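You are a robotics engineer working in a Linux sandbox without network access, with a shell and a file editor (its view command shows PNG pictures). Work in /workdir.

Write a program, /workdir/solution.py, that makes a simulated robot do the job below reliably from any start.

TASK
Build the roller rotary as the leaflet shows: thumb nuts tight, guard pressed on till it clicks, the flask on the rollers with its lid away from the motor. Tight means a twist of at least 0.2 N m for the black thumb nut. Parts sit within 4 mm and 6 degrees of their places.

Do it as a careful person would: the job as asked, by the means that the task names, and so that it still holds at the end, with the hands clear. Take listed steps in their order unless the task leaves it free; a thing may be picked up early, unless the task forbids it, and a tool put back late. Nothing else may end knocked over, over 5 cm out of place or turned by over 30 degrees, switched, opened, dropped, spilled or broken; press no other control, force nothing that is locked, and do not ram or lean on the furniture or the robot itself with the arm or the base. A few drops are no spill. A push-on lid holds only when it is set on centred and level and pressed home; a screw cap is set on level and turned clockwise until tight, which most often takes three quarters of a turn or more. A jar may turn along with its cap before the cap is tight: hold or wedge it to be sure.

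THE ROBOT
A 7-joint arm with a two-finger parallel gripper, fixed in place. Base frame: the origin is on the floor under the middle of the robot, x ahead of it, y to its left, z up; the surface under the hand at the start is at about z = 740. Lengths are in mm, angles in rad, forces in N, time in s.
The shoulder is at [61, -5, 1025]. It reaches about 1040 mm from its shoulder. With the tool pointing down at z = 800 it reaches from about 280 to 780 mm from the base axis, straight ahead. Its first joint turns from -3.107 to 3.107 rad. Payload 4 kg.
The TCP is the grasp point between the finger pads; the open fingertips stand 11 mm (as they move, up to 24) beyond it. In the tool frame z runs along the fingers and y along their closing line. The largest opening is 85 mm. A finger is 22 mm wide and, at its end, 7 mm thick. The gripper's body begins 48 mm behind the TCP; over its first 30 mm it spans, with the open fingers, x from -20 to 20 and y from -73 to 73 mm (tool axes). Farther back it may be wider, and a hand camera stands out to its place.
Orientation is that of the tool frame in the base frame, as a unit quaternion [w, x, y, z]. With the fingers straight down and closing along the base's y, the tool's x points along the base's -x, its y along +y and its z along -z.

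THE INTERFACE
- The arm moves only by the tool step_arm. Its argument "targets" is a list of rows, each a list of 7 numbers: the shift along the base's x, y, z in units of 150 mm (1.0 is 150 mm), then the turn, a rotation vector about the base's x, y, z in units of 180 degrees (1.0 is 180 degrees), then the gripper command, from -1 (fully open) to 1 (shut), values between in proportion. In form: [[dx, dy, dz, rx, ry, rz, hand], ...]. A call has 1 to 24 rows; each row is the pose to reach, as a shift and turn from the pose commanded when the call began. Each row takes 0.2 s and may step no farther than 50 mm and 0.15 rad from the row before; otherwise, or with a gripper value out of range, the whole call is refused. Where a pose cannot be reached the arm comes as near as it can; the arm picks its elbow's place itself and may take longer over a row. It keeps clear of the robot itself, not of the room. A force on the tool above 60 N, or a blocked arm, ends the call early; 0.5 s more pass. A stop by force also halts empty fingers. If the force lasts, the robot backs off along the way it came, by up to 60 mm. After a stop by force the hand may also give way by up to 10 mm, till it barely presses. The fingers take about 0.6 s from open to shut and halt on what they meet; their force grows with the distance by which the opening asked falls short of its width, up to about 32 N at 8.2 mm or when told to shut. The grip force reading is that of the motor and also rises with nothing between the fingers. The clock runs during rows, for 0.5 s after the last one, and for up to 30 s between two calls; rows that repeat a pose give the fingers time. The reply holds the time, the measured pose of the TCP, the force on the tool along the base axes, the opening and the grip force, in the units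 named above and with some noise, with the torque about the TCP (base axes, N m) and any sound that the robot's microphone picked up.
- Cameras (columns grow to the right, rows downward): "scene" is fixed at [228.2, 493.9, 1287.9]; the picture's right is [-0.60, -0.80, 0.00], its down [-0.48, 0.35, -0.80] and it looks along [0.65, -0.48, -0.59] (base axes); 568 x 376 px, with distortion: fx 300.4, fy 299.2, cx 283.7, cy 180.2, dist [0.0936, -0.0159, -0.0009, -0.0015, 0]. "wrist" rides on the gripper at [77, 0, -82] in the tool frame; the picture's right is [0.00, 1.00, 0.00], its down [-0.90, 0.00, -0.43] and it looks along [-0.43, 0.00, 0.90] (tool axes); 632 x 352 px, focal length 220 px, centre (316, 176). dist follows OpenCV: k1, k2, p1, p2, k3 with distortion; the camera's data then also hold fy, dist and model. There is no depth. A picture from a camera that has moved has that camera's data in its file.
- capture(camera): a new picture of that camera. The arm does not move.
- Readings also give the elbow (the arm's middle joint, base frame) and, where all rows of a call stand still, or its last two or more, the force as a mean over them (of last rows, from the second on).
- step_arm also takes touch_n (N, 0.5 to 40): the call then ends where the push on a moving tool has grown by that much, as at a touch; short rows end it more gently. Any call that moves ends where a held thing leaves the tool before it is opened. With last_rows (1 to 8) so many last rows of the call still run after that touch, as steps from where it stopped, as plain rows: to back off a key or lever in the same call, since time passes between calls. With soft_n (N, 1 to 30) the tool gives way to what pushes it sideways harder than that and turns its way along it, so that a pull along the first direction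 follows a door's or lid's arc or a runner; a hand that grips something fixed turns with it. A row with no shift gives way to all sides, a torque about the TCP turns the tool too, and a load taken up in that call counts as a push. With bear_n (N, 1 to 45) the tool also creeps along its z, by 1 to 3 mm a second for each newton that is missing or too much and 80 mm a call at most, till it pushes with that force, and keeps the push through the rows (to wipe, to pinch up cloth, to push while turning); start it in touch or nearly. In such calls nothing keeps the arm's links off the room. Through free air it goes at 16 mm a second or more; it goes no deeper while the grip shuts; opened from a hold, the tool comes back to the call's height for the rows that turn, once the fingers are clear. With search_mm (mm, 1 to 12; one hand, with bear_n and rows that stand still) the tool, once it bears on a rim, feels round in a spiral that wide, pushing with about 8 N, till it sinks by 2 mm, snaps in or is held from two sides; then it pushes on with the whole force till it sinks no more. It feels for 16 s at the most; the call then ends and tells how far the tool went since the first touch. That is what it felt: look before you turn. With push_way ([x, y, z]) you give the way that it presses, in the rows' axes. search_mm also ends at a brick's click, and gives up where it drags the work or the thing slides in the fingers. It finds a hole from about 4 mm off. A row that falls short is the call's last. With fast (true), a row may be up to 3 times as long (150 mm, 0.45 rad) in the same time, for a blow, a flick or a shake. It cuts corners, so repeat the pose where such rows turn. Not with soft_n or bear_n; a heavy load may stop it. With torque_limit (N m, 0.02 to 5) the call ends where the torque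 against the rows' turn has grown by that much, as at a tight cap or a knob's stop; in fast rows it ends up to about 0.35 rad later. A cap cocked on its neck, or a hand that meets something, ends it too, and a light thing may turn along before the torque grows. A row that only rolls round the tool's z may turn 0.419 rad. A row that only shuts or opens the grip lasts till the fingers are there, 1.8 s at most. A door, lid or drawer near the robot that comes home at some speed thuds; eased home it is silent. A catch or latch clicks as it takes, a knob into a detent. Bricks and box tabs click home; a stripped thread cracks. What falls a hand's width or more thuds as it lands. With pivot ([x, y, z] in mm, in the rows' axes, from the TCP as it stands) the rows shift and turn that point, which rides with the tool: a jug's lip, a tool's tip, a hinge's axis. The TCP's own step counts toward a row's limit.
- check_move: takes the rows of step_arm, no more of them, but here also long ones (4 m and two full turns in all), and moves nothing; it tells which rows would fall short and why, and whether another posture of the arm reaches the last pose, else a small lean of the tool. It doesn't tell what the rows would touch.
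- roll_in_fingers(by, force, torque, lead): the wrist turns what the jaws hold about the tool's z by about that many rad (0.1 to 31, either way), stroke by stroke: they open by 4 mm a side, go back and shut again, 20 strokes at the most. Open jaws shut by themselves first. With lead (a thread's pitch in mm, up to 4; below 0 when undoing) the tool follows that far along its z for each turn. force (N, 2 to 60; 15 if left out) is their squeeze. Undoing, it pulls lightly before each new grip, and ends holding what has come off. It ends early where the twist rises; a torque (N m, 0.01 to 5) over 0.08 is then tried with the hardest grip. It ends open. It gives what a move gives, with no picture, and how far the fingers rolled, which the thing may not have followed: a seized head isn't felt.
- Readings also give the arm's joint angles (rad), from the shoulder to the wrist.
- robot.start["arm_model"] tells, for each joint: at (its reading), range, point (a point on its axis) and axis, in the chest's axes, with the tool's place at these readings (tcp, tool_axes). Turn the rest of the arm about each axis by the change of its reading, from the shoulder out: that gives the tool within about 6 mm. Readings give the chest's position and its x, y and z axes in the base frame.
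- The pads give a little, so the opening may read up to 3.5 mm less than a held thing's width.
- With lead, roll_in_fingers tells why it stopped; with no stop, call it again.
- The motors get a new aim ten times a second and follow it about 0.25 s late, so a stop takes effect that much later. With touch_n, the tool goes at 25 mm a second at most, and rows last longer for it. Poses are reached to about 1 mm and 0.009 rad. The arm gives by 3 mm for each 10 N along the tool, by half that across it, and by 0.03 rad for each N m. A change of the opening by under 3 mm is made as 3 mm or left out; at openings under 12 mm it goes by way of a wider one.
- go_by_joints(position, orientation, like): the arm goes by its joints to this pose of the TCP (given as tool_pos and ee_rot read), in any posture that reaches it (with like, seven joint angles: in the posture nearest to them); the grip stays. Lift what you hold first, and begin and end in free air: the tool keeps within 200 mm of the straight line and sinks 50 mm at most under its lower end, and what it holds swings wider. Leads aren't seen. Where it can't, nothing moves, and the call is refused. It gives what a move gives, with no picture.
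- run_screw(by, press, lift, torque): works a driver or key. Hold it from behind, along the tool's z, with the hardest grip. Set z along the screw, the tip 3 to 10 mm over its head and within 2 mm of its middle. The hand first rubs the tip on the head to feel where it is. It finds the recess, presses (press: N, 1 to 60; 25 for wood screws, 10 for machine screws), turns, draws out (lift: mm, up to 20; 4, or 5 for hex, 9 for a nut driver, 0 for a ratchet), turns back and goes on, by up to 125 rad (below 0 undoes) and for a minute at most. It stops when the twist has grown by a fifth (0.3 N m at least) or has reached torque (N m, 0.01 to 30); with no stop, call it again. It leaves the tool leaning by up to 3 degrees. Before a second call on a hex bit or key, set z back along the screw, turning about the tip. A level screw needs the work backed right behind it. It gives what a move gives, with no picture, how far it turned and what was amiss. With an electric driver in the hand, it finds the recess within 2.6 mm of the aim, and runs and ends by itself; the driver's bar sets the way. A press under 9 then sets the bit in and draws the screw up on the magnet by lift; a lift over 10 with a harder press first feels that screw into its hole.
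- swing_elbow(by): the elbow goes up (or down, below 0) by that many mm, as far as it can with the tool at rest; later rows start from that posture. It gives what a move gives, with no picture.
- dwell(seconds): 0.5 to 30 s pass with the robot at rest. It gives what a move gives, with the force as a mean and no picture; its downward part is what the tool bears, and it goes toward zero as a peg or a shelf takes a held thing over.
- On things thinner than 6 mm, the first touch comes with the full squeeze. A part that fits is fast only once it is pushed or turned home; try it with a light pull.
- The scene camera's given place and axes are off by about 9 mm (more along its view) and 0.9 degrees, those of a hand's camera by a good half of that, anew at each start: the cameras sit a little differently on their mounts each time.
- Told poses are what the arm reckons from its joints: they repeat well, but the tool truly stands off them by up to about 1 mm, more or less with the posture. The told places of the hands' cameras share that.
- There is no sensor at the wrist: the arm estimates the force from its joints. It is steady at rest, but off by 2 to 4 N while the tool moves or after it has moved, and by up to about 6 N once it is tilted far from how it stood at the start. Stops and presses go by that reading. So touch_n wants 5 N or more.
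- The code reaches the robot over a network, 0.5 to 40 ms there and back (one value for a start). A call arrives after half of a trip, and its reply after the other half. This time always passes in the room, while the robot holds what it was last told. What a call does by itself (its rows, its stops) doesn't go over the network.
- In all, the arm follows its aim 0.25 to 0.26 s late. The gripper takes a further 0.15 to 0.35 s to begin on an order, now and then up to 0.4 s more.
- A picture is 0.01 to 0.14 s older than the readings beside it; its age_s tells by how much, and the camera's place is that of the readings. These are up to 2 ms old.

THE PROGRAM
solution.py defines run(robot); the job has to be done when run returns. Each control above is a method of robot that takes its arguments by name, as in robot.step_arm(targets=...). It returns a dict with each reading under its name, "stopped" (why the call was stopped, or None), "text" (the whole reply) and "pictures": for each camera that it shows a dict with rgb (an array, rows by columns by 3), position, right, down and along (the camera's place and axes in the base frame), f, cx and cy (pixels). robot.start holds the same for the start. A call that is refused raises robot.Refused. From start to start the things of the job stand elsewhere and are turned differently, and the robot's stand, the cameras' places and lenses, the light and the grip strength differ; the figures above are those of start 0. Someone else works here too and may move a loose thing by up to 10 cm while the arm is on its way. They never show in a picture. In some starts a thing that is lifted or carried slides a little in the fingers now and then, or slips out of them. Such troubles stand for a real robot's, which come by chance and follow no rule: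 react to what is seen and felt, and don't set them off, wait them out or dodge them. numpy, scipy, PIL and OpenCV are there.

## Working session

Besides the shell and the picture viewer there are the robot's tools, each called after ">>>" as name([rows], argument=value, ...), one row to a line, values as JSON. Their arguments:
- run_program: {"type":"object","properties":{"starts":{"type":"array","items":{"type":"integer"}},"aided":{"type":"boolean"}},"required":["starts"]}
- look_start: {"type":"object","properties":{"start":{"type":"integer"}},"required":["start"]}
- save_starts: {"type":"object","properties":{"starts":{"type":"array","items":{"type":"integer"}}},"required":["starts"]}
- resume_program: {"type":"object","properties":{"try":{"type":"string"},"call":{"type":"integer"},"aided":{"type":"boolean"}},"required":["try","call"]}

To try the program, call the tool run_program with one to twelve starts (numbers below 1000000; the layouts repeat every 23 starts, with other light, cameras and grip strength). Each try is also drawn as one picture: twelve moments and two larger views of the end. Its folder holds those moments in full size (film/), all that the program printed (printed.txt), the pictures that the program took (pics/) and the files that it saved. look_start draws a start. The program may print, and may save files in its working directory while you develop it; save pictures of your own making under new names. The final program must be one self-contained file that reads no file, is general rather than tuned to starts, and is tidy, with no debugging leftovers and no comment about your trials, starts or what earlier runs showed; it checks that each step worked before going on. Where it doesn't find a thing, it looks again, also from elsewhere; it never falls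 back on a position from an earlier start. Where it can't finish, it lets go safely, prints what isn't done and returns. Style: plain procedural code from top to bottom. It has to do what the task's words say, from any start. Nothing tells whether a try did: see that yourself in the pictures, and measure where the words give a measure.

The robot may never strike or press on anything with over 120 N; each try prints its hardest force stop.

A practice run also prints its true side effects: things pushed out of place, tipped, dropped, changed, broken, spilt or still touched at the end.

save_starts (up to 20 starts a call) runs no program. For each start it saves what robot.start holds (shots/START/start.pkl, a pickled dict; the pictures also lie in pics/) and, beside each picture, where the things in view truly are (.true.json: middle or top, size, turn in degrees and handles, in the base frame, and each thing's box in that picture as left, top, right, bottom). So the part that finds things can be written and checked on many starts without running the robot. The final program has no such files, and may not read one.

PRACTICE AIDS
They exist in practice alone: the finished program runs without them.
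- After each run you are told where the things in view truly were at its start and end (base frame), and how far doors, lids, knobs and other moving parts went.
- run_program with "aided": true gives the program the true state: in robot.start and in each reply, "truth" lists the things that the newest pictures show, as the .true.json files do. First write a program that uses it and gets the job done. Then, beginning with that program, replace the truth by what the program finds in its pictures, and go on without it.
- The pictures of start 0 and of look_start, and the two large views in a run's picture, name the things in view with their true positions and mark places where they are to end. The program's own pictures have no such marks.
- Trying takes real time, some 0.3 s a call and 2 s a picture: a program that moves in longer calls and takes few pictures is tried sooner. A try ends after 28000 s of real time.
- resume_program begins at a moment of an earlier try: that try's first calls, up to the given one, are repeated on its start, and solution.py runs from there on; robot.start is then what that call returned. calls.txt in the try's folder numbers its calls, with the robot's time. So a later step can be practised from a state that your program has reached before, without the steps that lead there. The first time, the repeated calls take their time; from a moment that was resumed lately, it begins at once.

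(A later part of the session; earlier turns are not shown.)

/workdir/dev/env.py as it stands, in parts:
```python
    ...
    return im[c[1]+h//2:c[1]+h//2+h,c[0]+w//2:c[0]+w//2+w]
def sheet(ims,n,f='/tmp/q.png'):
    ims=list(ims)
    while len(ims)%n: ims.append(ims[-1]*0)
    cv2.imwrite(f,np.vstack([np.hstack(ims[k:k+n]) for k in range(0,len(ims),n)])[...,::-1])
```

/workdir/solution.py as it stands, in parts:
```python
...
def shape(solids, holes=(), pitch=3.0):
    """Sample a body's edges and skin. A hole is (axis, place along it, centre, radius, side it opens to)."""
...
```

>>> run_program(starts=[224,225,226,227,228,229,230,231,232,233,234,235])

```text
start 224: the program ran to its end; ended at 1221 s after 310 calls; force stops 0; side effects: none; picture: runs/038_start224/film.png
truly, at the start (base frame, mm): rotary base middle [648.0, 140.0, 780.0], turned 93.0 degrees; drive motor middle [539.0, -143.0, 761.0], turned -89.0 degrees; bearing block middle [632.0, -102.0, 765.0], turned -124.0 degrees; keeper bar middle [667.0, -209.0, 745.0], turned -1.0 degrees; bearing block middle [481.0, -346.0, 765.0], turned -170.0 degrees; keeper bar middle [621.0, -335.0, 745.0], turned -50.0 degrees; blue roller middle [583.0, 462.0, 765.0], turned -100.0 degrees; blue roller middle [644.0, 452.0, 765.0], turned -100.0 degrees; steel flask middle [775.0, 401.0, 770.0], turned 170.0 degrees; black thumb nut middle [363.0, 252.0, 750.0], turned 142.0 degrees; black thumb nut middle [527.0, 57.0, 750.0], turned 34.0 degrees; black thumb nut middle [474.0, 215.0, 750.0], turned 64.0 degrees; black thumb nut middle [491.0, 122.0, 750.0], turned -84.0 degrees; wheel guard middle [399.0, -238.0, 751.0], turned -52.0 degrees
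truly, at the end (base frame, mm): rotary base middle [648.0, 140.0, 780.0], turned 93.0 degrees; drive motor middle [654.0, 42.0, 773.0], turned 93.0 degrees; bearing block middle [651.0, 92.0, 777.0], turned -177.0 degrees; keeper bar middle [650.0, 92.0, 807.0], turned 3.0 degrees; bearing block middle [642.0, 257.0, 777.0], turned -177.0 degrees; keeper bar middle [641.0, 256.0, 807.0], turned 3.0 degrees; blue roller middle [626.0, 164.0, 793.0], turned 93.0 degrees; blue roller middle [668.0, 166.0, 793.0], turned 94.0 degrees; steel flask middle [646.0, 175.0, 826.0], turned 93.0 degrees; black thumb nut middle [599.0, 254.0, 822.0], turned 89.0 degrees; black thumb nut middle [608.0, 90.0, 822.0], turned 21.0 degrees; black thumb nut middle [694.0, 95.0, 822.0], turned 15.0 degrees; black thumb nut middle [685.0, 259.0, 822.0], turned -106.0 degrees; wheel guard middle [652.0, 66.0, 785.0], turned 93.0 degrees; rotary leaflet middle [864.0, 58.0, 873.0], turned -91.0 degrees; roller rest middle [650.0, 449.0, 749.0], turned -100.0 degrees
truly, parts that move: brown gift box left lid wing turns from 90 (shut) to 0 (open) degrees: 0 at the start, 0 to 0 on the way, 0 at the end; brown gift box lid flap turns from 90 (shut) to 0 (open) degrees: 0 at the start, 0 to 0 on the way, 0 at the end; brown gift box lid turns from 90 (shut) to 0 (open) degrees: 0 at the start, 0 to 0 on the way, 0 at the end
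The rotary is built.

start 225: the program ran to its end; ended at 1459 s after 379 calls; force stops 0; side effects: none; picture: runs/038_start225/film.png
truly, at the start (base frame, mm): rotary base middle [603.0, 45.0, 780.0], turned -95.0 degrees; drive motor middle [517.0, -184.0, 761.0], turned -97.0 degrees; bearing block middle [699.0, -141.0, 765.0], turned 165.0 degrees; keeper bar middle [623.0, -305.0, 745.0], turned 127.0 degrees; bearing block middle [699.0, -215.0, 765.0], turned -170.0 degrees; keeper bar middle [392.0, -123.0, 745.0], turned 116.0 degrees; blue roller middle [577.0, 394.0, 765.0], turned -94.0 degrees; blue roller middle [639.0, 389.0, 765.0], turned -94.0 degrees; steel flask middle [433.0, 300.0, 767.0], turned -52.0 degrees; black thumb nut middle [486.0, -50.0, 750.0], turned 40.0 degrees; black thumb nut middle [727.0, 48.0, 750.0], turned -100.0 degrees; black thumb nut middle [489.0, -102.0, 750.0], turned 10.0 degrees; black thumb nut middle [731.0, 131.0, 750.0], turned -43.0 degrees; wheel guard middle [419.0, -322.0, 751.0], turned -124.0 degrees; rotary leaflet middle [871.0, 81.0, 873.0], turned -90.0 degrees
truly, at the end (base frame, mm): rotary base middle [603.0, 45.0, 780.0], turned -95.0 degrees; drive motor middle [612.0, 141.0, 773.0], turned -95.0 degrees; bearing block middle [607.0, 92.0, 777.0], turned 175.0 degrees; keeper bar middle [592.0, -72.0, 807.0], turned 174.0 degrees; bearing block middle [593.0, -72.0, 777.0], turned 175.0 degrees; keeper bar middle [606.0, 91.0, 807.0], turned 175.0 degrees; blue roller middle [622.0, 17.0, 793.0], turned -95.0 degrees; blue roller middle [580.0, 21.0, 793.0], turned -95.0 degrees; steel flask middle [600.0, 9.0, 826.0], turned -95.0 degrees; black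 thumb nut middle [650.0, 88.0, 822.0], turned 12.0 degrees; black thumb nut middle [550.0, -68.0, 822.0], turned -128.0 degrees; black thumb nut middle [564.0, 95.0, 822.0], turned -58.0 degrees; black thumb nut middle [636.0, -76.0, 822.0], turned -105.0 degrees; wheel guard middle [609.0, 118.0, 785.0], turned -95.0 degrees; rotary leaflet middle [871.0, 81.0, 873.0], turned -90.0 degrees; roller rest middle [644.0, 387.0, 749.0], turned -94.0 degrees
truly, parts that move: brown gift box lid flap turns from 90 (shut) to 0 (open) degrees: 0 at the start, 0 to 0 on the way, 0 at the end; brown gift box left lid wing turns from 90 (shut) to 0 (open) degrees: 0 at the start, 0 to 0 on the way, 0 at the end
Trouble with a bearing block on its studs: the block did not come up (stopped in row 6: the held thing left the tool; the commanded pose is now the measured one).
The rotary is built.

start 226: the program ran to its end; ended at 1416 s after 327 calls; force stops 0; side effects: none; picture: runs/038_start226/film.png
truly, at the start (base frame, mm): rotary base middle [574.0, -22.0, 780.0], turned -84.0 degrees; drive motor middle [715.0, -110.0, 761.0], turned 102.0 degrees; bearing block middle [715.0, -433.0, 765.0], turned 60.0 degrees; keeper bar middle [538.0, -301.0, 745.0], turned 133.0 degrees; bearing block middle [400.0, -32.0, 765.0], turned 24.0 degrees; keeper bar middle [712.0, -274.0, 745.0], turned -79.0 degrees; blue roller middle [541.0, 252.0, 765.0], turned -90.0 degrees; blue roller middle [603.0, 252.0, 765.0], turned -90.0 degrees; steel flask middle [768.0, 300.0, 767.0], turned -17.0 degrees; black thumb nut middle [417.0, 224.0, 750.0], turned 6.0 degrees; black thumb nut middle [457.0, -113.0, 750.0], turned -107.0 degrees; black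 thumb nut middle [628.0, -227.0, 750.0], turned -152.0 degrees; black thumb nut middle [726.0, 19.0, 750.0], turned 24.0 degrees; wheel guard middle [541.0, -462.0, 751.0], turned -134.0 degrees; rotary leaflet middle [881.0, -33.0, 873.0], turned -91.0 degrees
truly, at the end (base frame, mm): rotary base middle [574.0, -22.0, 780.0], turned -84.0 degrees; drive motor middle [564.0, 75.0, 773.0], turned -84.0 degrees; bearing block middle [585.0, -138.0, 777.0], turned -174.0 degrees; keeper bar middle [585.0, -138.0, 807.0], turned -174.0 degrees; bearing block middle [569.0, 26.0, 777.0], turned 6.0 degrees; keeper bar middle [568.0, 25.0, 807.0], turned 6.0 degrees; blue roller middle [598.0, -45.0, 793.0], turned -84.0 degrees; blue roller middle [556.0, -47.0, 793.0], turned -84.0 degrees; steel flask middle [578.0, -56.0, 826.0], turned -84.0 degrees; black thumb nut middle [628.0, -134.0, 822.0], turned -59.0 degrees; black thumb nut middle [612.0, 30.0, 822.0], turned -110.0 degrees; black thumb nut middle [526.0, 21.0, 822.0], turned -154.0 degrees; black thumb nut middle [543.0, -142.0, 822.0], turned -6.0 degrees; wheel guard middle [566.0, 52.0, 785.0], turned -84.0 degrees; rotary leaflet middle [881.0, -33.0, 873.0], turned -91.0 degrees; roller rest middle [609.0, 250.0, 749.0], turned -90.0 degrees
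truly, parts that move: brown gift box lid flap turns from 90 (shut) to 0 (open) degrees: 0 at the start, 0 to 0 on the way, 0 at the end; brown gift box left lid wing turns from 90 (shut) to 0 (open) degrees: 0 at the start, 0 to 0 on the way, 0 at the end
Trouble with the flask on the rollers: the flask is not where it was.
The rotary is built.

start 227: the program ran to its end; ended at 1244 s after 315 calls; force stops 0; side effects: none; picture: runs/038_start227/film.png
truly, at the start (base frame, mm): rotary base middle [643.0, 138.0, 780.0], turned 86.0 degrees; drive motor middle [522.0, -332.0, 761.0], turned -52.0 degrees; bearing block middle [698.0, -159.0, 765.0], turned 5.0 degrees; keeper bar middle [644.0, -295.0, 745.0], turned 89.0 degrees; bearing block middle [564.0, -100.0, 765.0], turned 48.0 degrees; keeper bar middle [773.0, -4.0, 745.0], turned 105.0 degrees; blue roller middle [513.0, 336.0, 755.0], turned -94.0 degrees; blue roller middle [668.0, 436.0, 765.0], turned -69.0 degrees; steel flask middle [788.0, 567.0, 767.0], turned 101.0 degrees; black thumb nut middle [416.0, 156.0, 750.0], turned -150.0 degrees; black thumb nut middle [768.0, 183.0, 750.0], turned -14.0 degrees; black thumb nut middle [506.0, 171.0, 750.0], turned 118.0 degrees; black thumb nut middle [478.0, -5.0, 750.0], turned 45.0 degrees; wheel guard middle [381.0, -182.0, 751.0], turned -146.0 degrees; brown gift box lid flap middle [673.0, -470.0, 741.0], turned to 0.0 degrees (shut 90.0, open 0.0); brown gift box left lid wing middle [572.0, -559.0, 741.0], turned to 0.0 degrees (shut 90.0, open 0.0)
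truly, at the end (base frame, mm): rotary base middle [643.0, 138.0, 780.0], turned 86.0 degrees; drive motor middle [636.0, 41.0, 773.0], turned 86.0 degrees; bearing block middle [651.0, 255.0, 777.0], turned -4.0 degrees; keeper bar middle [651.0, 255.0, 807.0], turned 176.0 degrees; bearing block middle [640.0, 91.0, 777.0], turned -4.0 degrees; keeper bar middle [639.0, 92.0, 807.0], turned 176.0 degrees; blue roller middle [666.0, 162.0, 793.0], turned 86.0 degrees; blue roller middle [624.0, 164.0, 793.0], turned 86.0 degrees; steel flask middle [646.0, 173.0, 826.0], turned 86.0 degrees; black thumb nut middle [609.0, 258.0, 822.0], turned -176.0 degrees; black thumb nut middle [683.0, 88.0, 822.0], turned -39.0 degrees; black thumb nut middle [597.0, 94.0, 822.0], turned 91.0 degrees; black thumb nut middle [694.0, 252.0, 822.0], turned 50.0 degrees; wheel guard middle [638.0, 64.0, 785.0], turned 86.0 degrees; rotary leaflet middle [928.0, 200.0, 873.0], turned -91.0 degrees; roller rest middle [674.0, 437.0, 749.0], turned -69.0 degrees
truly, parts that move: brown gift box lid flap turns from 90 (shut) to 0 (open) degrees: 0 at the start, 0 to 0 on the way, 0 at the end; brown gift box left lid wing turns from 90 (shut) to 0 (open) degrees: 0 at the start, 0 to 0 on the way, 0 at the end; brown gift box lid turns from 90 (shut) to 0 (open) degrees: 0 at the start, 0 to 0 on the way, 0 at the end
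The rotary is built.

start 228: the program ran to its end; ended at 1410 s after 374 calls; force stops 0; side effects: none; picture: runs/038_start228/film.png
truly, at the start (base frame, mm): rotary base middle [676.0, 15.0, 780.0], turned -89.0 degrees; drive motor middle [490.0, -431.0, 761.0], turned -111.0 degrees; bearing block middle [510.0, -81.0, 765.0], turned -45.0 degrees; keeper bar middle [544.0, -226.0, 745.0], turned -44.0 degrees; bearing block middle [737.0, -207.0, 765.0], turned 149.0 degrees; keeper bar middle [702.0, -306.0, 745.0], turned -8.0 degrees; blue roller middle [565.0, 201.0, 755.0], turned 1.0 degrees; blue roller middle [785.0, 137.0, 755.0], turned 89.0 degrees; steel flask middle [620.0, 410.0, 767.0], turned -63.0 degrees; black thumb nut middle [535.0, 24.0, 750.0], turned 124.0 degrees; black thumb nut middle [460.0, 67.0, 750.0], turned 106.0 degrees; black thumb nut middle [526.0, -327.0, 750.0], turned 119.0 degrees; black thumb nut middle [764.0, -362.0, 750.0], turned 141.0 degrees; wheel guard middle [731.0, -444.0, 751.0], turned -91.0 degrees
truly, at the end (base frame, mm): rotary base middle [676.0, 15.0, 780.0], turned -89.0 degrees; drive motor middle [674.0, 112.0, 773.0], turned -89.0 degrees; bearing block middle [676.0, 62.0, 777.0], turned 1.0 degrees; keeper bar middle [675.0, 62.0, 807.0], turned 1.0 degrees; bearing block middle [678.0, -102.0, 777.0], turned -179.0 degrees; keeper bar middle [678.0, -101.0, 807.0], turned 1.0 degrees; blue roller middle [698.0, -10.0, 793.0], turned -89.0 degrees; blue roller middle [655.0, -10.0, 793.0], turned -89.0 degrees; steel flask middle [677.0, -19.0, 825.0], turned -89.0 degrees; black thumb nut middle [632.0, 61.0, 822.0], turned 103.0 degrees; black thumb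 nut middle [718.0, 63.0, 822.0], turned 72.0 degrees; black thumb nut middle [721.0, -101.0, 822.0], turned 113.0 degrees; black thumb nut middle [635.0, -103.0, 822.0], turned 136.0 degrees; wheel guard middle [675.0, 89.0, 785.0], turned -89.0 degrees; rotary leaflet middle [933.0, 25.0, 873.0], turned -91.0 degrees; roller rest middle [643.0, 317.0, 749.0], turned -74.0 degrees
truly, parts that move: brown gift box left lid wing turns from 90 (shut) to 0 (open) degrees: 0 at the start, 0 to 0 on the way, 0 at the end; brown gift box lid flap turns from 90 (shut) to 0 (open) degrees: 0 at the start, 0 to 0 on the way, 0 at the end; brown gift box lid turns from 90 (shut) to 0 (open) degrees: 0 at the start, 0 to 0 on the way, 0 at the end
Trouble with the motor in its pocket: the arm was stopped on its way (stopped in row 16: the held thing left the tool; the commanded pose is now the measured one).
The rotary is built.

start 229: the program ran to its end; ended at 1266 s after 317 calls; force stops 0; side effects: none; picture: runs/038_start229/film.png
truly, at the start (base frame, mm): rotary base middle [630.0, 137.0, 780.0], turned 92.0 degrees; drive motor middle [555.0, -65.0, 761.0], turned 135.0 degrees; bearing block middle [411.0, 153.0, 765.0], turned 101.0 degrees; keeper bar middle [335.0, -189.0, 745.0], turned -115.0 degrees; bearing block middle [601.0, -140.0, 765.0], turned 10.0 degrees; keeper bar middle [711.0, -264.0, 745.0], turned -14.0 degrees; blue roller middle [414.0, 354.0, 755.0], turned -73.0 degrees; blue roller middle [673.0, 437.0, 765.0], turned -102.0 degrees; steel flask middle [800.0, 419.0, 769.0], turned -4.0 degrees; black thumb nut middle [481.0, 162.0, 750.0], turned -178.0 degrees; black thumb nut middle [527.0, 118.0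, 750.0], turned -151.0 degrees; black thumb nut middle [655.0, -72.0, 750.0], turned -51.0 degrees; black thumb nut middle [453.0, -117.0, 750.0], turned -49.0 degrees; wheel guard middle [581.0, -266.0, 751.0], turned 93.0 degrees
truly, at the end (base frame, mm): rotary base middle [630.0, 137.0, 780.0], turned 92.0 degrees; drive motor middle [634.0, 40.0, 773.0], turned 92.0 degrees; bearing block middle [625.0, 254.0, 777.0], turned 2.0 degrees; keeper bar middle [625.0, 254.0, 807.0], turned 3.0 degrees; bearing block middle [632.0, 90.0, 777.0], turned 3.0 degrees; keeper bar middle [631.0, 90.0, 807.0], turned 3.0 degrees; blue roller middle [608.0, 162.0, 793.0], turned 92.0 degrees; blue roller middle [650.0, 164.0, 793.0], turned 93.0 degrees; steel flask middle [629.0, 172.0, 826.0], turned 93.0 degrees; black thumb nut middle [668.0, 256.0, 822.0], turned 162.0 degrees; black thumb nut middle [675.0, 92.0, 822.0], turned 174.0 degrees; black thumb nut middle [589.0, 88.0, 822.0], turned -75.0 degrees; black thumb nut middle [582.0, 252.0, 822.0], turned -31.0 degrees; wheel guard middle [633.0, 63.0, 785.0], turned 92.0 degrees; rotary leaflet middle [852.0, 96.0, 873.0], turned -87.0 degrees; roller rest middle [677.0, 434.0, 749.0], turned -102.0 degrees
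truly, parts that move: brown gift box left lid wing turns from 90 (shut) to 0 (open) degrees: 0 at the start, 0 to 0 on the way, 0 at the end; brown gift box lid flap turns from 90 (shut) to 0 (open) degrees: 0 at the start, 0 to 0 on the way, 0 at the end
The rotary is built.

start 230: the program ran to its end; ended at 1263 s after 326 calls; force stops 0; side effects: none; picture: runs/038_start230/film.png
truly, at the start (base frame, mm): rotary base middle [619.0, 123.0, 780.0], turned -93.0 degrees; drive motor middle [613.0, -324.0, 761.0], turned -94.0 degrees; bearing block middle [436.0, 124.0, 765.0], turned -175.0 degrees; keeper bar middle [482.0, -165.0, 745.0], turned 124.0 degrees; bearing block middle [366.0, -236.0, 765.0], turned -155.0 degrees; keeper bar middle [735.0, -75.0, 745.0], turned -93.0 degrees; blue roller middle [629.0, 408.0, 765.0], turned -90.0 degrees; blue roller middle [691.0, 408.0, 765.0], turned -90.0 degrees; steel flask middle [875.0, 396.0, 767.0], turned -127.0 degrees; black thumb nut middle [723.0, 163.0, 750.0], turned 65.0 degrees; black thumb nut middle [356.0, -55.0, 750.0], turned 136.0 degrees; black thumb nut middle [432.0, -9.0, 750.0], turned -34.0 degrees; black thumb nut middle [490.0, 193.0, 750.0], turned -140.0 degrees; wheel guard middle [642.0, -171.0, 751.0], turned 76.0 degrees
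truly, at the end (base frame, mm): rotary base middle [619.0, 123.0, 780.0], turned -93.0 degrees; drive motor middle [625.0, 219.0, 773.0], turned -93.0 degrees; bearing block middle [622.0, 169.0, 777.0], turned 177.0 degrees; keeper bar middle [612.0, 5.0, 807.0], turned 177.0 degrees; bearing block middle [612.0, 6.0, 777.0], turned 176.0 degrees; keeper bar middle [621.0, 169.0, 807.0], turned -3.0 degrees; blue roller middle [597.0, 98.0, 793.0], turned -93.0 degrees; blue roller middle [639.0, 96.0, 793.0], turned -93.0 degrees; steel flask middle [617.0, 86.0, 826.0], turned -93.0 degrees; black thumb nut middle [570.0, 8.0, 822.0], turned -5.0 degrees; black thumb nut middle [655.0, 3.0, 822.0], turned 120.0 degrees; black thumb nut middle [579.0, 172.0, 822.0], turned -50.0 degrees; black thumb nut middle [665.0, 167.0, 822.0], turned 180.0 degrees; wheel guard middle [623.0, 196.0, 785.0], turned -93.0 degrees; rotary leaflet middle [866.0, 104.0, 873.0], turned -90.0 degrees; roller rest middle [697.0, 406.0, 749.0], turned -90.0 degrees
truly, parts that move: brown gift box left lid wing turns from 90 (shut) to 0 (open) degrees: 0 at the start, 0 to 0 on the way, 0 at the end; brown gift box lid flap turns from 90 (shut) to 0 (open) degrees: 0 at the start, 0 to 0 on the way, 0 at the end; brown gift box lid turns from 90 (shut) to 0 (open) degrees: 0 at the start, 0 to 0 on the way, 0 at the end
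Trouble with a thumb nut tight: the nut is not where it was.
The rotary is built.

start 231: the program ran to its end; ended at 1440 s after 307 calls; force stops 0; side effects: none; picture: runs/038_start231/film.png
truly, at the start (base frame, mm): rotary base middle [618.0, 106.0, 780.0], turned -77.0 degrees; drive motor middle [352.0, 1.0, 761.0], turned 167.0 degrees; bearing block middle [624.0, -228.0, 765.0], turned 57.0 degrees; keeper bar middle [510.0, -126.0, 745.0], turned -155.0 degrees; bearing block middle [369.0, -189.0, 765.0], turned 99.0 degrees; keeper bar middle [454.0, 19.0, 745.0], turned -34.0 degrees; blue roller middle [529.0, 453.0, 765.0], turned -92.0 degrees; blue roller middle [591.0, 450.0, 765.0], turned -92.0 degrees; steel flask middle [773.0, 437.0, 767.0], turned 21.0 degrees; black thumb nut middle [449.0, 380.0, 750.0], turned 20.0 degrees; black thumb nut middle [385.0, 96.0, 750.0], turned -24.0 degrees; black thumb nut middle [471.0, 159.0, 750.0], turned -102.0 degrees; black thumb nut middle [464.0, 226.0, 750.0], turned -6.0 degrees; wheel guard middle [471.0, -319.0, 751.0], turned 178.0 degrees
truly, at the end (base frame, mm): rotary base middle [618.0, 106.0, 780.0], turned -77.0 degrees; drive motor middle [597.0, 201.0, 773.0], turned -77.0 degrees; bearing block middle [608.0, 152.0, 777.0], turned 13.0 degrees; keeper bar middle [644.0, -8.0, 807.0], turned -167.0 degrees; bearing block middle [644.0, -8.0, 777.0], turned -167.0 degrees; keeper bar middle [607.0, 152.0, 807.0], turned 13.0 degrees; blue roller middle [645.0, 87.0, 793.0], turned -77.0 degrees; blue roller middle [604.0, 77.0, 793.0], turned -77.0 degrees; steel flask middle [627.0, 71.0, 826.0], turned -77.0 degrees; black thumb nut middle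 [686.0, 2.0, 822.0], turned -48.0 degrees; black thumb nut middle [602.0, -18.0, 822.0], turned -65.0 degrees; black thumb nut middle [566.0, 142.0, 822.0], turned -124.0 degrees; black thumb nut middle [650.0, 161.0, 822.0], turned -46.0 degrees; wheel guard middle [602.0, 178.0, 785.0], turned -77.0 degrees; rotary leaflet middle [856.0, 79.0, 873.0], turned -84.0 degrees; roller rest middle [598.0, 448.0, 749.0], turned -92.0 degrees
truly, parts that move: brown gift box left lid wing turns from 90 (shut) to 0 (open) degrees: 0 at the start, 0 to 0 on the way, 0 at the end; brown gift box lid flap turns from 90 (shut) to 0 (open) degrees: 0 at the start, 0 to 0 on the way, 0 at the end
The rotary is built.

start 232: the program ran to its end; ended at 1295 s after 315 calls; force stops 0; side effects: none; picture: runs/038_start232/film.png
truly, at the start (base frame, mm): rotary base middle [658.0, -40.0, 780.0], turned -90.0 degrees; drive motor middle [682.0, -228.0, 761.0], turned 168.0 degrees; bearing block middle [448.0, -58.0, 765.0], turned -158.0 degrees; keeper bar middle [730.0, -314.0, 745.0], turned 175.0 degrees; bearing block middle [587.0, -477.0, 765.0], turned 17.0 degrees; keeper bar middle [611.0, -411.0, 745.0], turned -179.0 degrees; blue roller middle [570.0, 278.0, 755.0], turned -73.0 degrees; blue roller middle [761.0, 275.0, 765.0], turned -86.0 degrees; steel flask middle [463.0, 50.0, 767.0], turned 82.0 degrees; black thumb nut middle [781.0, -5.0, 750.0], turned -143.0 degrees; black thumb nut middle [449.0, -139.0, 750.0], turned 66.0 degrees; black thumb nut middle [574.0, 135.0, 750.0], turned -23.0 degrees; black thumb nut middle [595.0, -299.0, 750.0], turned -74.0 degrees; wheel guard middle [478.0, -236.0, 751.0], turned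 89.0 degrees
truly, at the end (base frame, mm): rotary base middle [658.0, -40.0, 780.0], turned -90.0 degrees; drive motor middle [658.0, 58.0, 773.0], turned -90.0 degrees; bearing block middle [658.0, 8.0, 777.0], turned 180.0 degrees; keeper bar middle [658.0, 8.0, 807.0], turned 180.0 degrees; bearing block middle [658.0, -156.0, 777.0], turned 0.0 degrees; keeper bar middle [658.0, -156.0, 807.0], turned 180.0 degrees; blue roller middle [679.0, -64.0, 793.0], turned -90.0 degrees; blue roller middle [637.0, -64.0, 793.0], turned -90.0 degrees; steel flask middle [658.0, -75.0, 826.0], turned -90.0 degrees; black thumb nut middle [615.0, -157.0, 822.0], turned -179.0 degrees; black thumb nut middle [701.0, -157.0, 822.0], turned 41.0 degrees; black thumb nut middle [701.0, 7.0, 822.0], turned -60.0 degrees; black thumb nut middle [615.0, 7.0, 822.0], turned -64.0 degrees; wheel guard middle [658.0, 34.0, 785.0], turned -89.0 degrees; rotary leaflet middle [929.0, -77.0, 873.0], turned -90.0 degrees; roller rest middle [767.0, 274.0, 749.0], turned -86.0 degrees
truly, parts that move: brown gift box lid flap turns from 90 (shut) to 0 (open) degrees: 0 at the start, 0 to 0 on the way, 0 at the end; brown gift box left lid wing turns from 90 (shut) to 0 (open) degrees: 0 at the start, 0 to 0 on the way, 0 at the end
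The rotary is built.

start 233: the program ran to its end; ended at 1347 s after 320 calls; force stops 0; side effects: none; picture: runs/038_start233/film.png
truly, at the start (base frame, mm): rotary base middle [625.0, 46.0, 780.0], turned -92.0 degrees; drive motor middle [419.0, 0.0, 761.0], turned 5.0 degrees; bearing block middle [515.0, 103.0, 765.0], turned -101.0 degrees; keeper bar middle [523.0, -108.0, 745.0], turned -100.0 degrees; bearing block middle [665.0, -336.0, 765.0], turned 72.0 degrees; keeper bar middle [667.0, -213.0, 745.0], turned 152.0 degrees; blue roller middle [526.0, 423.0, 765.0], turned -108.0 degrees; blue roller middle [585.0, 404.0, 765.0], turned -108.0 degrees; steel flask middle [706.0, 351.0, 767.0], turned 70.0 degrees; black thumb nut middle [727.0, 99.0, 750.0], turned -14.0 degrees; black thumb nut middle [512.0, -3.0, 750.0], turned -41.0 degrees; black thumb nut middle [498.0, 228.0, 750.0], turned -117.0 degrees; black thumb nut middle [446.0, -140.0, 750.0], turned -153.0 degrees; wheel guard middle [419.0, -319.0, 751.0], turned 160.0 degrees; roller rest middle [590.0, 401.0, 749.0], turned -108.0 degrees
truly, at the end (base frame, mm): rotary base middle [625.0, 46.0, 780.0], turned -92.0 degrees; drive motor middle [629.0, 143.0, 773.0], turned -92.0 degrees; bearing block middle [627.0, 93.0, 777.0], turned 178.0 degrees; keeper bar middle [626.0, 93.0, 807.0], turned -2.0 degrees; bearing block middle [621.0, -71.0, 777.0], turned 178.0 degrees; keeper bar middle [621.0, -71.0, 807.0], turned 178.0 degrees; blue roller middle [646.0, 19.0, 793.0], turned -92.0 degrees; blue roller middle [604.0, 21.0, 793.0], turned -92.0 degrees; steel flask middle [625.0, 10.0, 826.0], turned -92.0 degrees; black thumb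 nut middle [670.0, 91.0, 822.0], turned -37.0 degrees; black thumb nut middle [584.0, 94.0, 822.0], turned -48.0 degrees; black thumb nut middle [578.0, -70.0, 822.0], turned -171.0 degrees; black thumb nut middle [664.0, -73.0, 822.0], turned -164.0 degrees; wheel guard middle [628.0, 120.0, 785.0], turned -91.0 degrees; rotary leaflet middle [881.0, 75.0, 873.0], turned -91.0 degrees; roller rest middle [590.0, 401.0, 749.0], turned -108.0 degrees
truly, parts that move: brown gift box lid flap turns from 90 (shut) to 0 (open) degrees: 0 at the start, 0 to 0 on the way, 0 at the end; brown gift box right lid wing turns from 90 (shut) to 0 (open) degrees: 0 at the start, 0 to 0 on the way, 0 at the end; brown gift box left lid wing turns from 90 (shut) to 0 (open) degrees: 0 at the start, 0 to 0 on the way, 0 at the end; brown gift box lid turns from 90 (shut) to 0 (open) degrees: 0 at the start, 0 to 0 on the way, 0 at the end
The rotary is built.

start 234: the program ran to its end; ended at 1305 s after 319 calls; force stops 0; side effects: none; picture: runs/038_start234/film.png
truly, at the start (base frame, mm): rotary base middle [707.0, 165.0, 780.0], turned -104.0 degrees; drive motor middle [537.0, -256.0, 761.0], turned -110.0 degrees; bearing block middle [405.0, -142.0, 765.0], turned 142.0 degrees; keeper bar middle [604.0, -102.0, 745.0], turned -70.0 degrees; bearing block middle [514.0, 94.0, 765.0], turned -59.0 degrees; keeper bar middle [695.0, -224.0, 745.0], turned -91.0 degrees; blue roller middle [640.0, 505.0, 765.0], turned -99.0 degrees; blue roller middle [383.0, 294.0, 755.0], turned -89.0 degrees; steel flask middle [863.0, 476.0, 767.0], turned 151.0 degrees; black thumb nut middle [578.0, 243.0, 750.0], turned 101.0 degrees; black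 thumb nut middle [478.0, 301.0, 750.0], turned -74.0 degrees; black thumb nut middle [733.0, 353.0, 750.0], turned -118.0 degrees; black thumb nut middle [781.0, -34.0, 750.0], turned 47.0 degrees; wheel guard middle [388.0, 88.0, 751.0], turned 91.0 degrees; brown gift box lid flap middle [673.0, -420.0, 741.0], turned to 0.0 degrees (shut 90.0, open 0.0); brown gift box left lid wing middle [572.0, -509.0, 741.0], turned to 0.0 degrees (shut 90.0, open 0.0)
truly, at the end (base frame, mm): rotary base middle [708.0, 165.0, 780.0], turned -104.0 degrees; drive motor middle [731.0, 259.0, 773.0], turned -104.0 degrees; bearing block middle [679.0, 52.0, 777.0], turned 166.0 degrees; keeper bar middle [719.0, 211.0, 807.0], turned -14.0 degrees; bearing block middle [720.0, 211.0, 777.0], turned -14.0 degrees; keeper bar middle [678.0, 52.0, 807.0], turned -14.0 degrees; blue roller middle [722.0, 136.0, 793.0], turned -104.0 degrees; blue roller middle [681.0, 146.0, 793.0], turned -104.0 degrees; steel flask middle [699.0, 131.0, 825.0], turned -104.0 degrees; black thumb nut middle [761.0, 200.0, 822.0], turned 69.0 degrees; black thumb nut middle [720.0, 41.0, 822.0], turned -124.0 degrees; black thumb nut middle [637.0, 62.0, 822.0], turned 177.0 degrees; black thumb nut middle [677.0, 221.0, 822.0], turned 91.0 degrees; wheel guard middle [726.0, 236.0, 785.0], turned -104.0 degrees; rotary leaflet middle [922.0, 139.0, 873.0], turned -93.0 degrees; roller rest middle [707.0, 493.0, 749.0], turned -99.0 degrees
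truly, parts that move: brown gift box lid flap turns from 90 (shut) to 0 (open) degrees: 0 at the start, 0 to 0 on the way, 0 at the end; brown gift box left lid wing turns from 90 (shut) to 0 (open) degrees: 0 at the start, 0 to 0 on the way, 0 at the end; brown gift box left back ear turns from 90 (shut) to 0 (open) degrees: 0 at the start, 0 to 0 on the way, 0 at the end
The rotary is built.

start 235: the program ran to its end; ended at 1403 s after 342 calls; force stops 0; side effects: none; picture: runs/038_start235/film.png
truly, at the start (base frame, mm): rotary base middle [608.0, 10.0, 780.0], turned -90.0 degrees; drive motor middle [375.0, -26.0, 761.0], turned -156.0 degrees; bearing block middle [717.0, -127.0, 765.0], turned 84.0 degrees; keeper bar middle [641.0, -265.0, 745.0], turned -153.0 degrees; bearing block middle [548.0, -237.0, 765.0], turned 93.0 degrees; keeper bar middle [672.0, -365.0, 745.0], turned 33.0 degrees; blue roller middle [603.0, 340.0, 765.0], turned -97.0 degrees; blue roller middle [665.0, 332.0, 765.0], turned -97.0 degrees; steel flask middle [408.0, 90.0, 767.0], turned -66.0 degrees; black thumb nut middle [498.0, 17.0, 750.0], turned -130.0 degrees; black thumb nut middle [709.0, -41.0, 750.0], turned -105.0 degrees; black thumb nut middle [395.0, -330.0, 750.0], turned 111.0 degrees; black thumb nut middle [554.0, -349.0, 750.0], turned 63.0 degrees; wheel guard middle [357.0, -176.0, 751.0], turned 128.0 degrees; roller rest middle [670.0, 330.0, 749.0], turned -97.0 degrees
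truly, at the end (base frame, mm): rotary base middle [608.0, 10.0, 780.0], turned -90.0 degrees; drive motor middle [609.0, 107.0, 773.0], turned -90.0 degrees; bearing block middle [609.0, 57.0, 777.0], turned 180.0 degrees; keeper bar middle [608.0, 57.0, 807.0], turned -180.0 degrees; bearing block middle [609.0, -106.0, 777.0], turned 180.0 degrees; keeper bar middle [608.0, -106.0, 807.0], turned 0.0 degrees; blue roller middle [630.0, -15.0, 793.0], turned -90.0 degrees; blue roller middle [588.0, -15.0, 793.0], turned -90.0 degrees; steel flask middle [609.0, -26.0, 826.0], turned -90.0 degrees; black thumb nut middle [651.0, 57.0, 822.0], turned -160.0 degrees; black thumb nut middle [565.0, 57.0, 822.0], turned -126.0 degrees; black thumb nut middle [651.0, -107.0, 822.0], turned 132.0 degrees; black thumb nut middle [565.0, -107.0, 822.0], turned 62.0 degrees; wheel guard middle [608.0, 84.0, 785.0], turned -90.0 degrees; rotary leaflet middle [872.0, -24.0, 873.0], turned -91.0 degrees; roller rest middle [672.0, 330.0, 749.0], turned -97.0 degrees
truly, parts that move: brown gift box lid flap turns from 90 (shut) to 0 (open) degrees: 0 at the start, 0 to 0 on the way, 0 at the end; brown gift box lid turns from 90 (shut) to 0 (open) degrees: 0 at the start, 0 to 0 on the way, 0 at the end; brown gift box left lid wing turns from 90 (shut) to 0 (open) degrees: 0 at the start, 0 to 0 on the way, 0 at the end
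Trouble with a keeper bar on its studs: the bar did not come up (stopped in row 6: the held thing left the tool; the commanded pose is now the measured one).
Trouble with a keeper bar on its studs: the bar is not where it was.
The rotary is built.
```

```bash
cd /workdir && ls runs/038_start224 runs/038_start224/pics | head -12; cmp solution.py runs/038_start235/solution.py && echo same file; cat > dev/chk.py <<'E'
import numpy as np
# base, motor, 2 blocks, 2 bars, 2 rollers, flask, 4 nuts, guard: x y [yaw], from the run's reply
D={224:"648 140 93;654 42 93;651 92 -177;642 257 -177;650 92 3;641 256 3;626 164 93;668 166 94;646 175 93;599 254;608 90;694 95;685 259;652 66 93",
225:"603 45 -95;612 141 -95;607 92 175;593 -72 175;592 -72 174;606 91 175;622 17 -95;580 21 -95;600 9 -95;650 88;550 -68;564 95;636 -76;609 118 -95",
226:"574 -22 -84;564 75 -84;585 -138 -174;569 26 6;585 -138 -174;568 25 6;598 -45 -84;556 -47 -84;578 -56 -84;628 -134;612 30;526 21;543 -142;566 52 -84",
227:"643 138 86;636 41 86;651 255 -4;640 91 -4;651 255 176;639 92 176;666 162 86;624 164 86;646 173 86;609 258;683 88;597 94;694 252;638 64 86",
228:"676 15 -89;674 112 -89;676 62 1;678 -102 -179;675 62 1;678 -101 1;698 -10 -89;655 -10 -89;677 -19 -89;632 61;718 63;721 -101;635 -103;675 89 -89",
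229:"630 137 92;634 40 92;625 254 2;632 90 3;625 254 3;631 90 3;608 162 92;650 164 93;629 172 93;668 256;675 92;589 88;582 252;633 63 92",
230:"619 123 -93;625 219 -93;622 169 177;612 6 176;612 5 177;621 169 -3;597 98 -93;639 96 -93;617 86 -93;570 8;655 3;579 172;665 167;623 196 -93",
231:"618 106 -77;597 201 -77;608 152 13;644 -8 -167;644 -8 -167;607 152 13;645 87 -77;604 77 -77;627 71 -77;686 2;602 -18;566 142;650 161;602 178 -77",
232:"658 -40 -90;658 58 -90;658 8 180;658 -156 0;658 8 180;658 -156 180;679 -64 -90;637 -64 -90;658 -75 -90;615 -157;701 -157;701 7;615 7;658 34 -89",
233:"625 46 -92;629 143 -92;627 93 178;621 -71 178;626 93 -2;621 -71 178;646 19 -92;604 21 -92;625 10 -92;670 91;584 94;578 -70;664 -73;628 120 -91",
234:"708 165 -104;731 259 -104;679 52 166;720 211 -14;719 211 -14;678 52 -14;722 136 -104;681 146 -104;699 131 -104;761 200;720 41;637 62;677 221;726 236 -104",
235:"608 10 -90;609 107 -90;609 57 180;609 -106 180;608 57 -180;608 -106 0;630 -15 -90;588 -15 -90;609 -26 -90;651 57;565 57;651 -107;565 -107;608 84 -90"}
K=['motor']+['block']*2+['bar']*2+['roller']*2+['flask']+['nut']*4+['guard']
S=dict(motor=[(-97.4,0)],block=[(-47.4,0),(116.8,0)],bar=[(-47.4,0),(116.8,0)],roller=[(26,21),(26,-21)],flask=[(34.8,0)],nut=[(x,y) for x in(-47.4,116.8) for y in(43,-43)],guard=[(-74.4,0)])
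for s,t in D.items():
    b,*P=[list(map(float,p.split())) for p in t.split(';')]; a=np.radians(b[2]); R=np.array([[np.cos(a),np.sin(a)],[-np.sin(a),np.cos(a)]])
    e=[np.linalg.norm(np.array(S[k])-R@(np.array(p[:2])-b[:2]),axis=1).min() for k,p in zip(K,P)]
    y=[abs((p[2]-b[2])%180-90) if k in('bar','block') else abs((p[2]-b[2]+180)%360-180) for k,p in zip(K,P) if k!='nut']
    print(s,'worst',round(max(e),1),'mm',K[int(np.argmax(e))],max(y),'deg')
E
python dev/chk.py; python - <<'E'
import glob,cv2,numpy as np
ims=[]
for d in sorted(glob.glob('/workdir/runs/038_*')):
    f=sorted(glob.glob(d+'/pics/*wrist*.png')+glob.glob(d+'/pics/*wrist*.jpg'))[-1]
    im=cv2.imread(f); im=(255*(im/255.)**.7).astype(np.uint8); w=im.shape[1]
    im=cv2.resize(im[:,w//2-176:w//2+176],(320,320)); cv2.putText(im,d[-3:]+' '+f.split('/')[-1][:4],(4,16),0,.55,(0,255,255),2); ims.append(im)
cv2.imwrite('/tmp/q.png',np.vstack([np.hstack(ims[k:k+4]) for k in (0,4,8)]))
E
```

```text
runs/038_start224:
calls.txt
film
film.png
pics
printed.txt
solution.py

runs/038_start224/pics:
000_scene.json
000_scene.png
000_wrist.json
same file
224 worst 1.2 mm motor 1.0 deg
225 worst 1.7 mm bar 1.0 deg
226 worst 3.1 mm roller 0.0 deg
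227 worst 1.5 mm bar 0.0 deg
228 worst 1.4 mm roller 0.0 deg
229 worst 1.2 mm nut 1.0 deg
230 worst 2.3 mm flask 1.0 deg
231 worst 1.8 mm roller 0.0 deg
232 worst 2.0 mm roller 1.0 deg
233 worst 1.7 mm flask 1.0 deg
234 worst 1.8 mm bar 0.0 deg
235 worst 1.6 mm flask 0.0 deg
```

View /tmp/q.png

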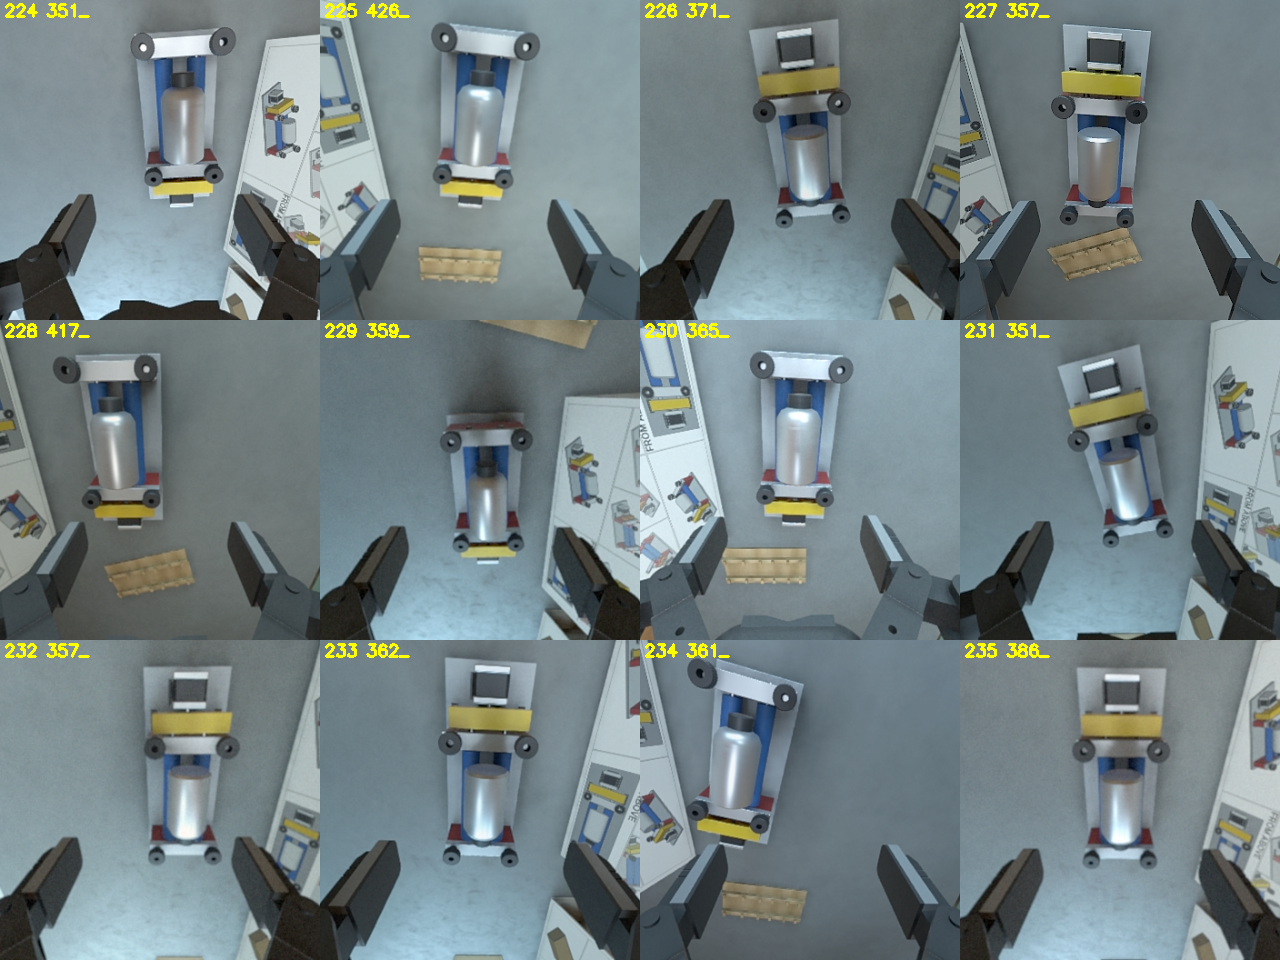

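View /workdir/runs/038_start228/film.png

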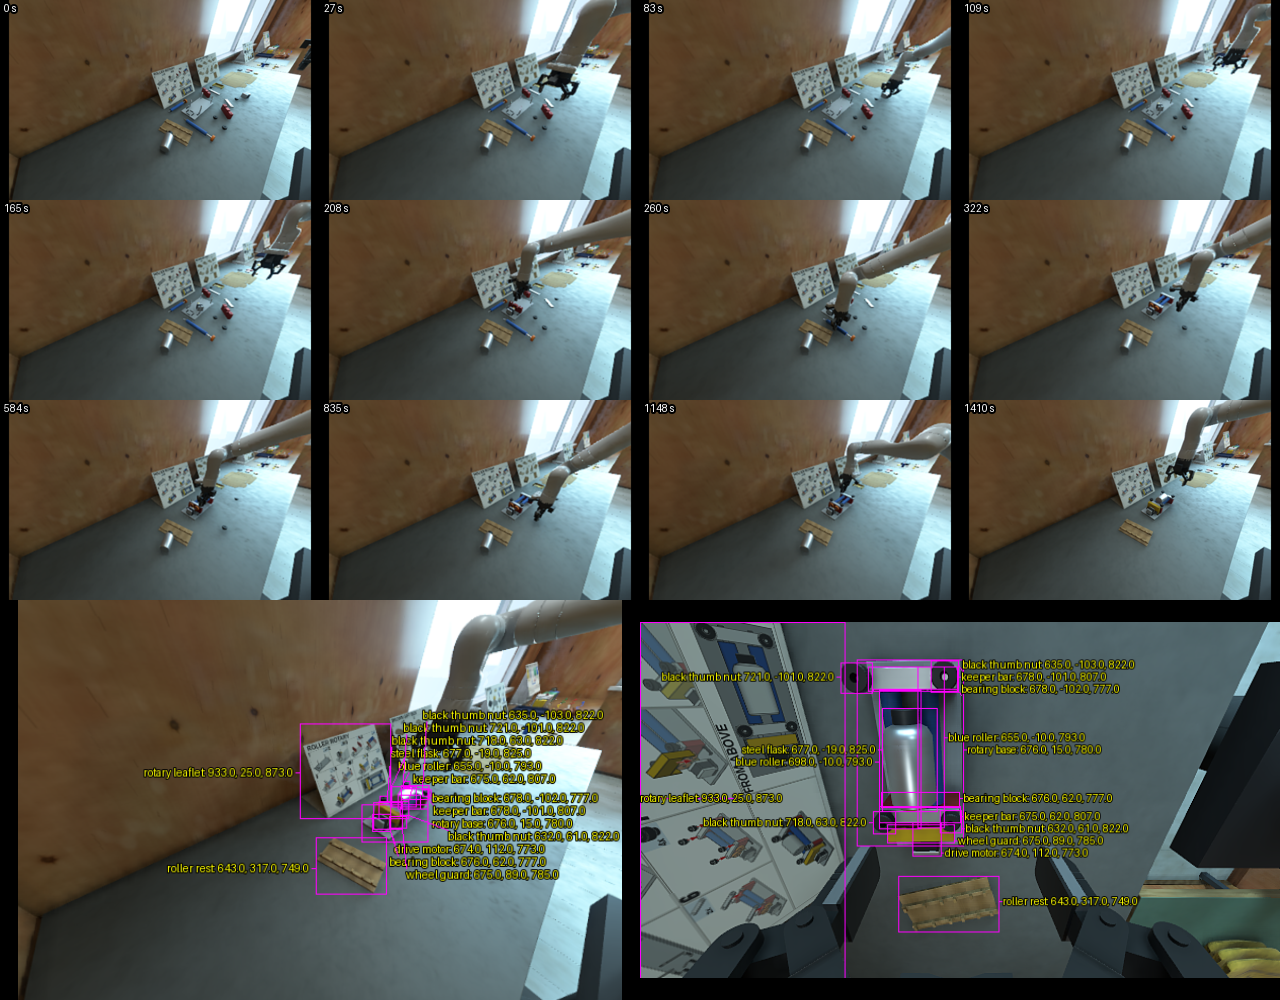

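```bash
cd /workdir && head -14 solution.py; grep -n "print(" solution.py; grep -n -i -E "trial|earlier run|debug|TODO|staged|start [0-9]" solution.py; python -m pyflakes solution.py 2>&1 | head -5
```

```text
import functools
import itertools
from types import SimpleNamespace

import cv2
import numpy as np
from scipy.sparse.csgraph import dijkstra
from scipy.spatial import cKDTree
from scipy.spatial.transform import Rotation

X, Y, Z = np.eye(3)
DEG = np.pi / 180


1671:            print(f"Trouble with {seat.what}: {trouble}.")
1713:        print(f"Stopped: {trouble}.")
1715:    print(f"Not done: {'; '.join(seat.what for seat in left)}." if left else "The rotary is built.")
390:        def misses(trial):
392:                                   (view, _, placed, _), (points, normals, goal, _) in zip(sights(trial * spread), marks)])
python3.13: No module named pyflakes
```

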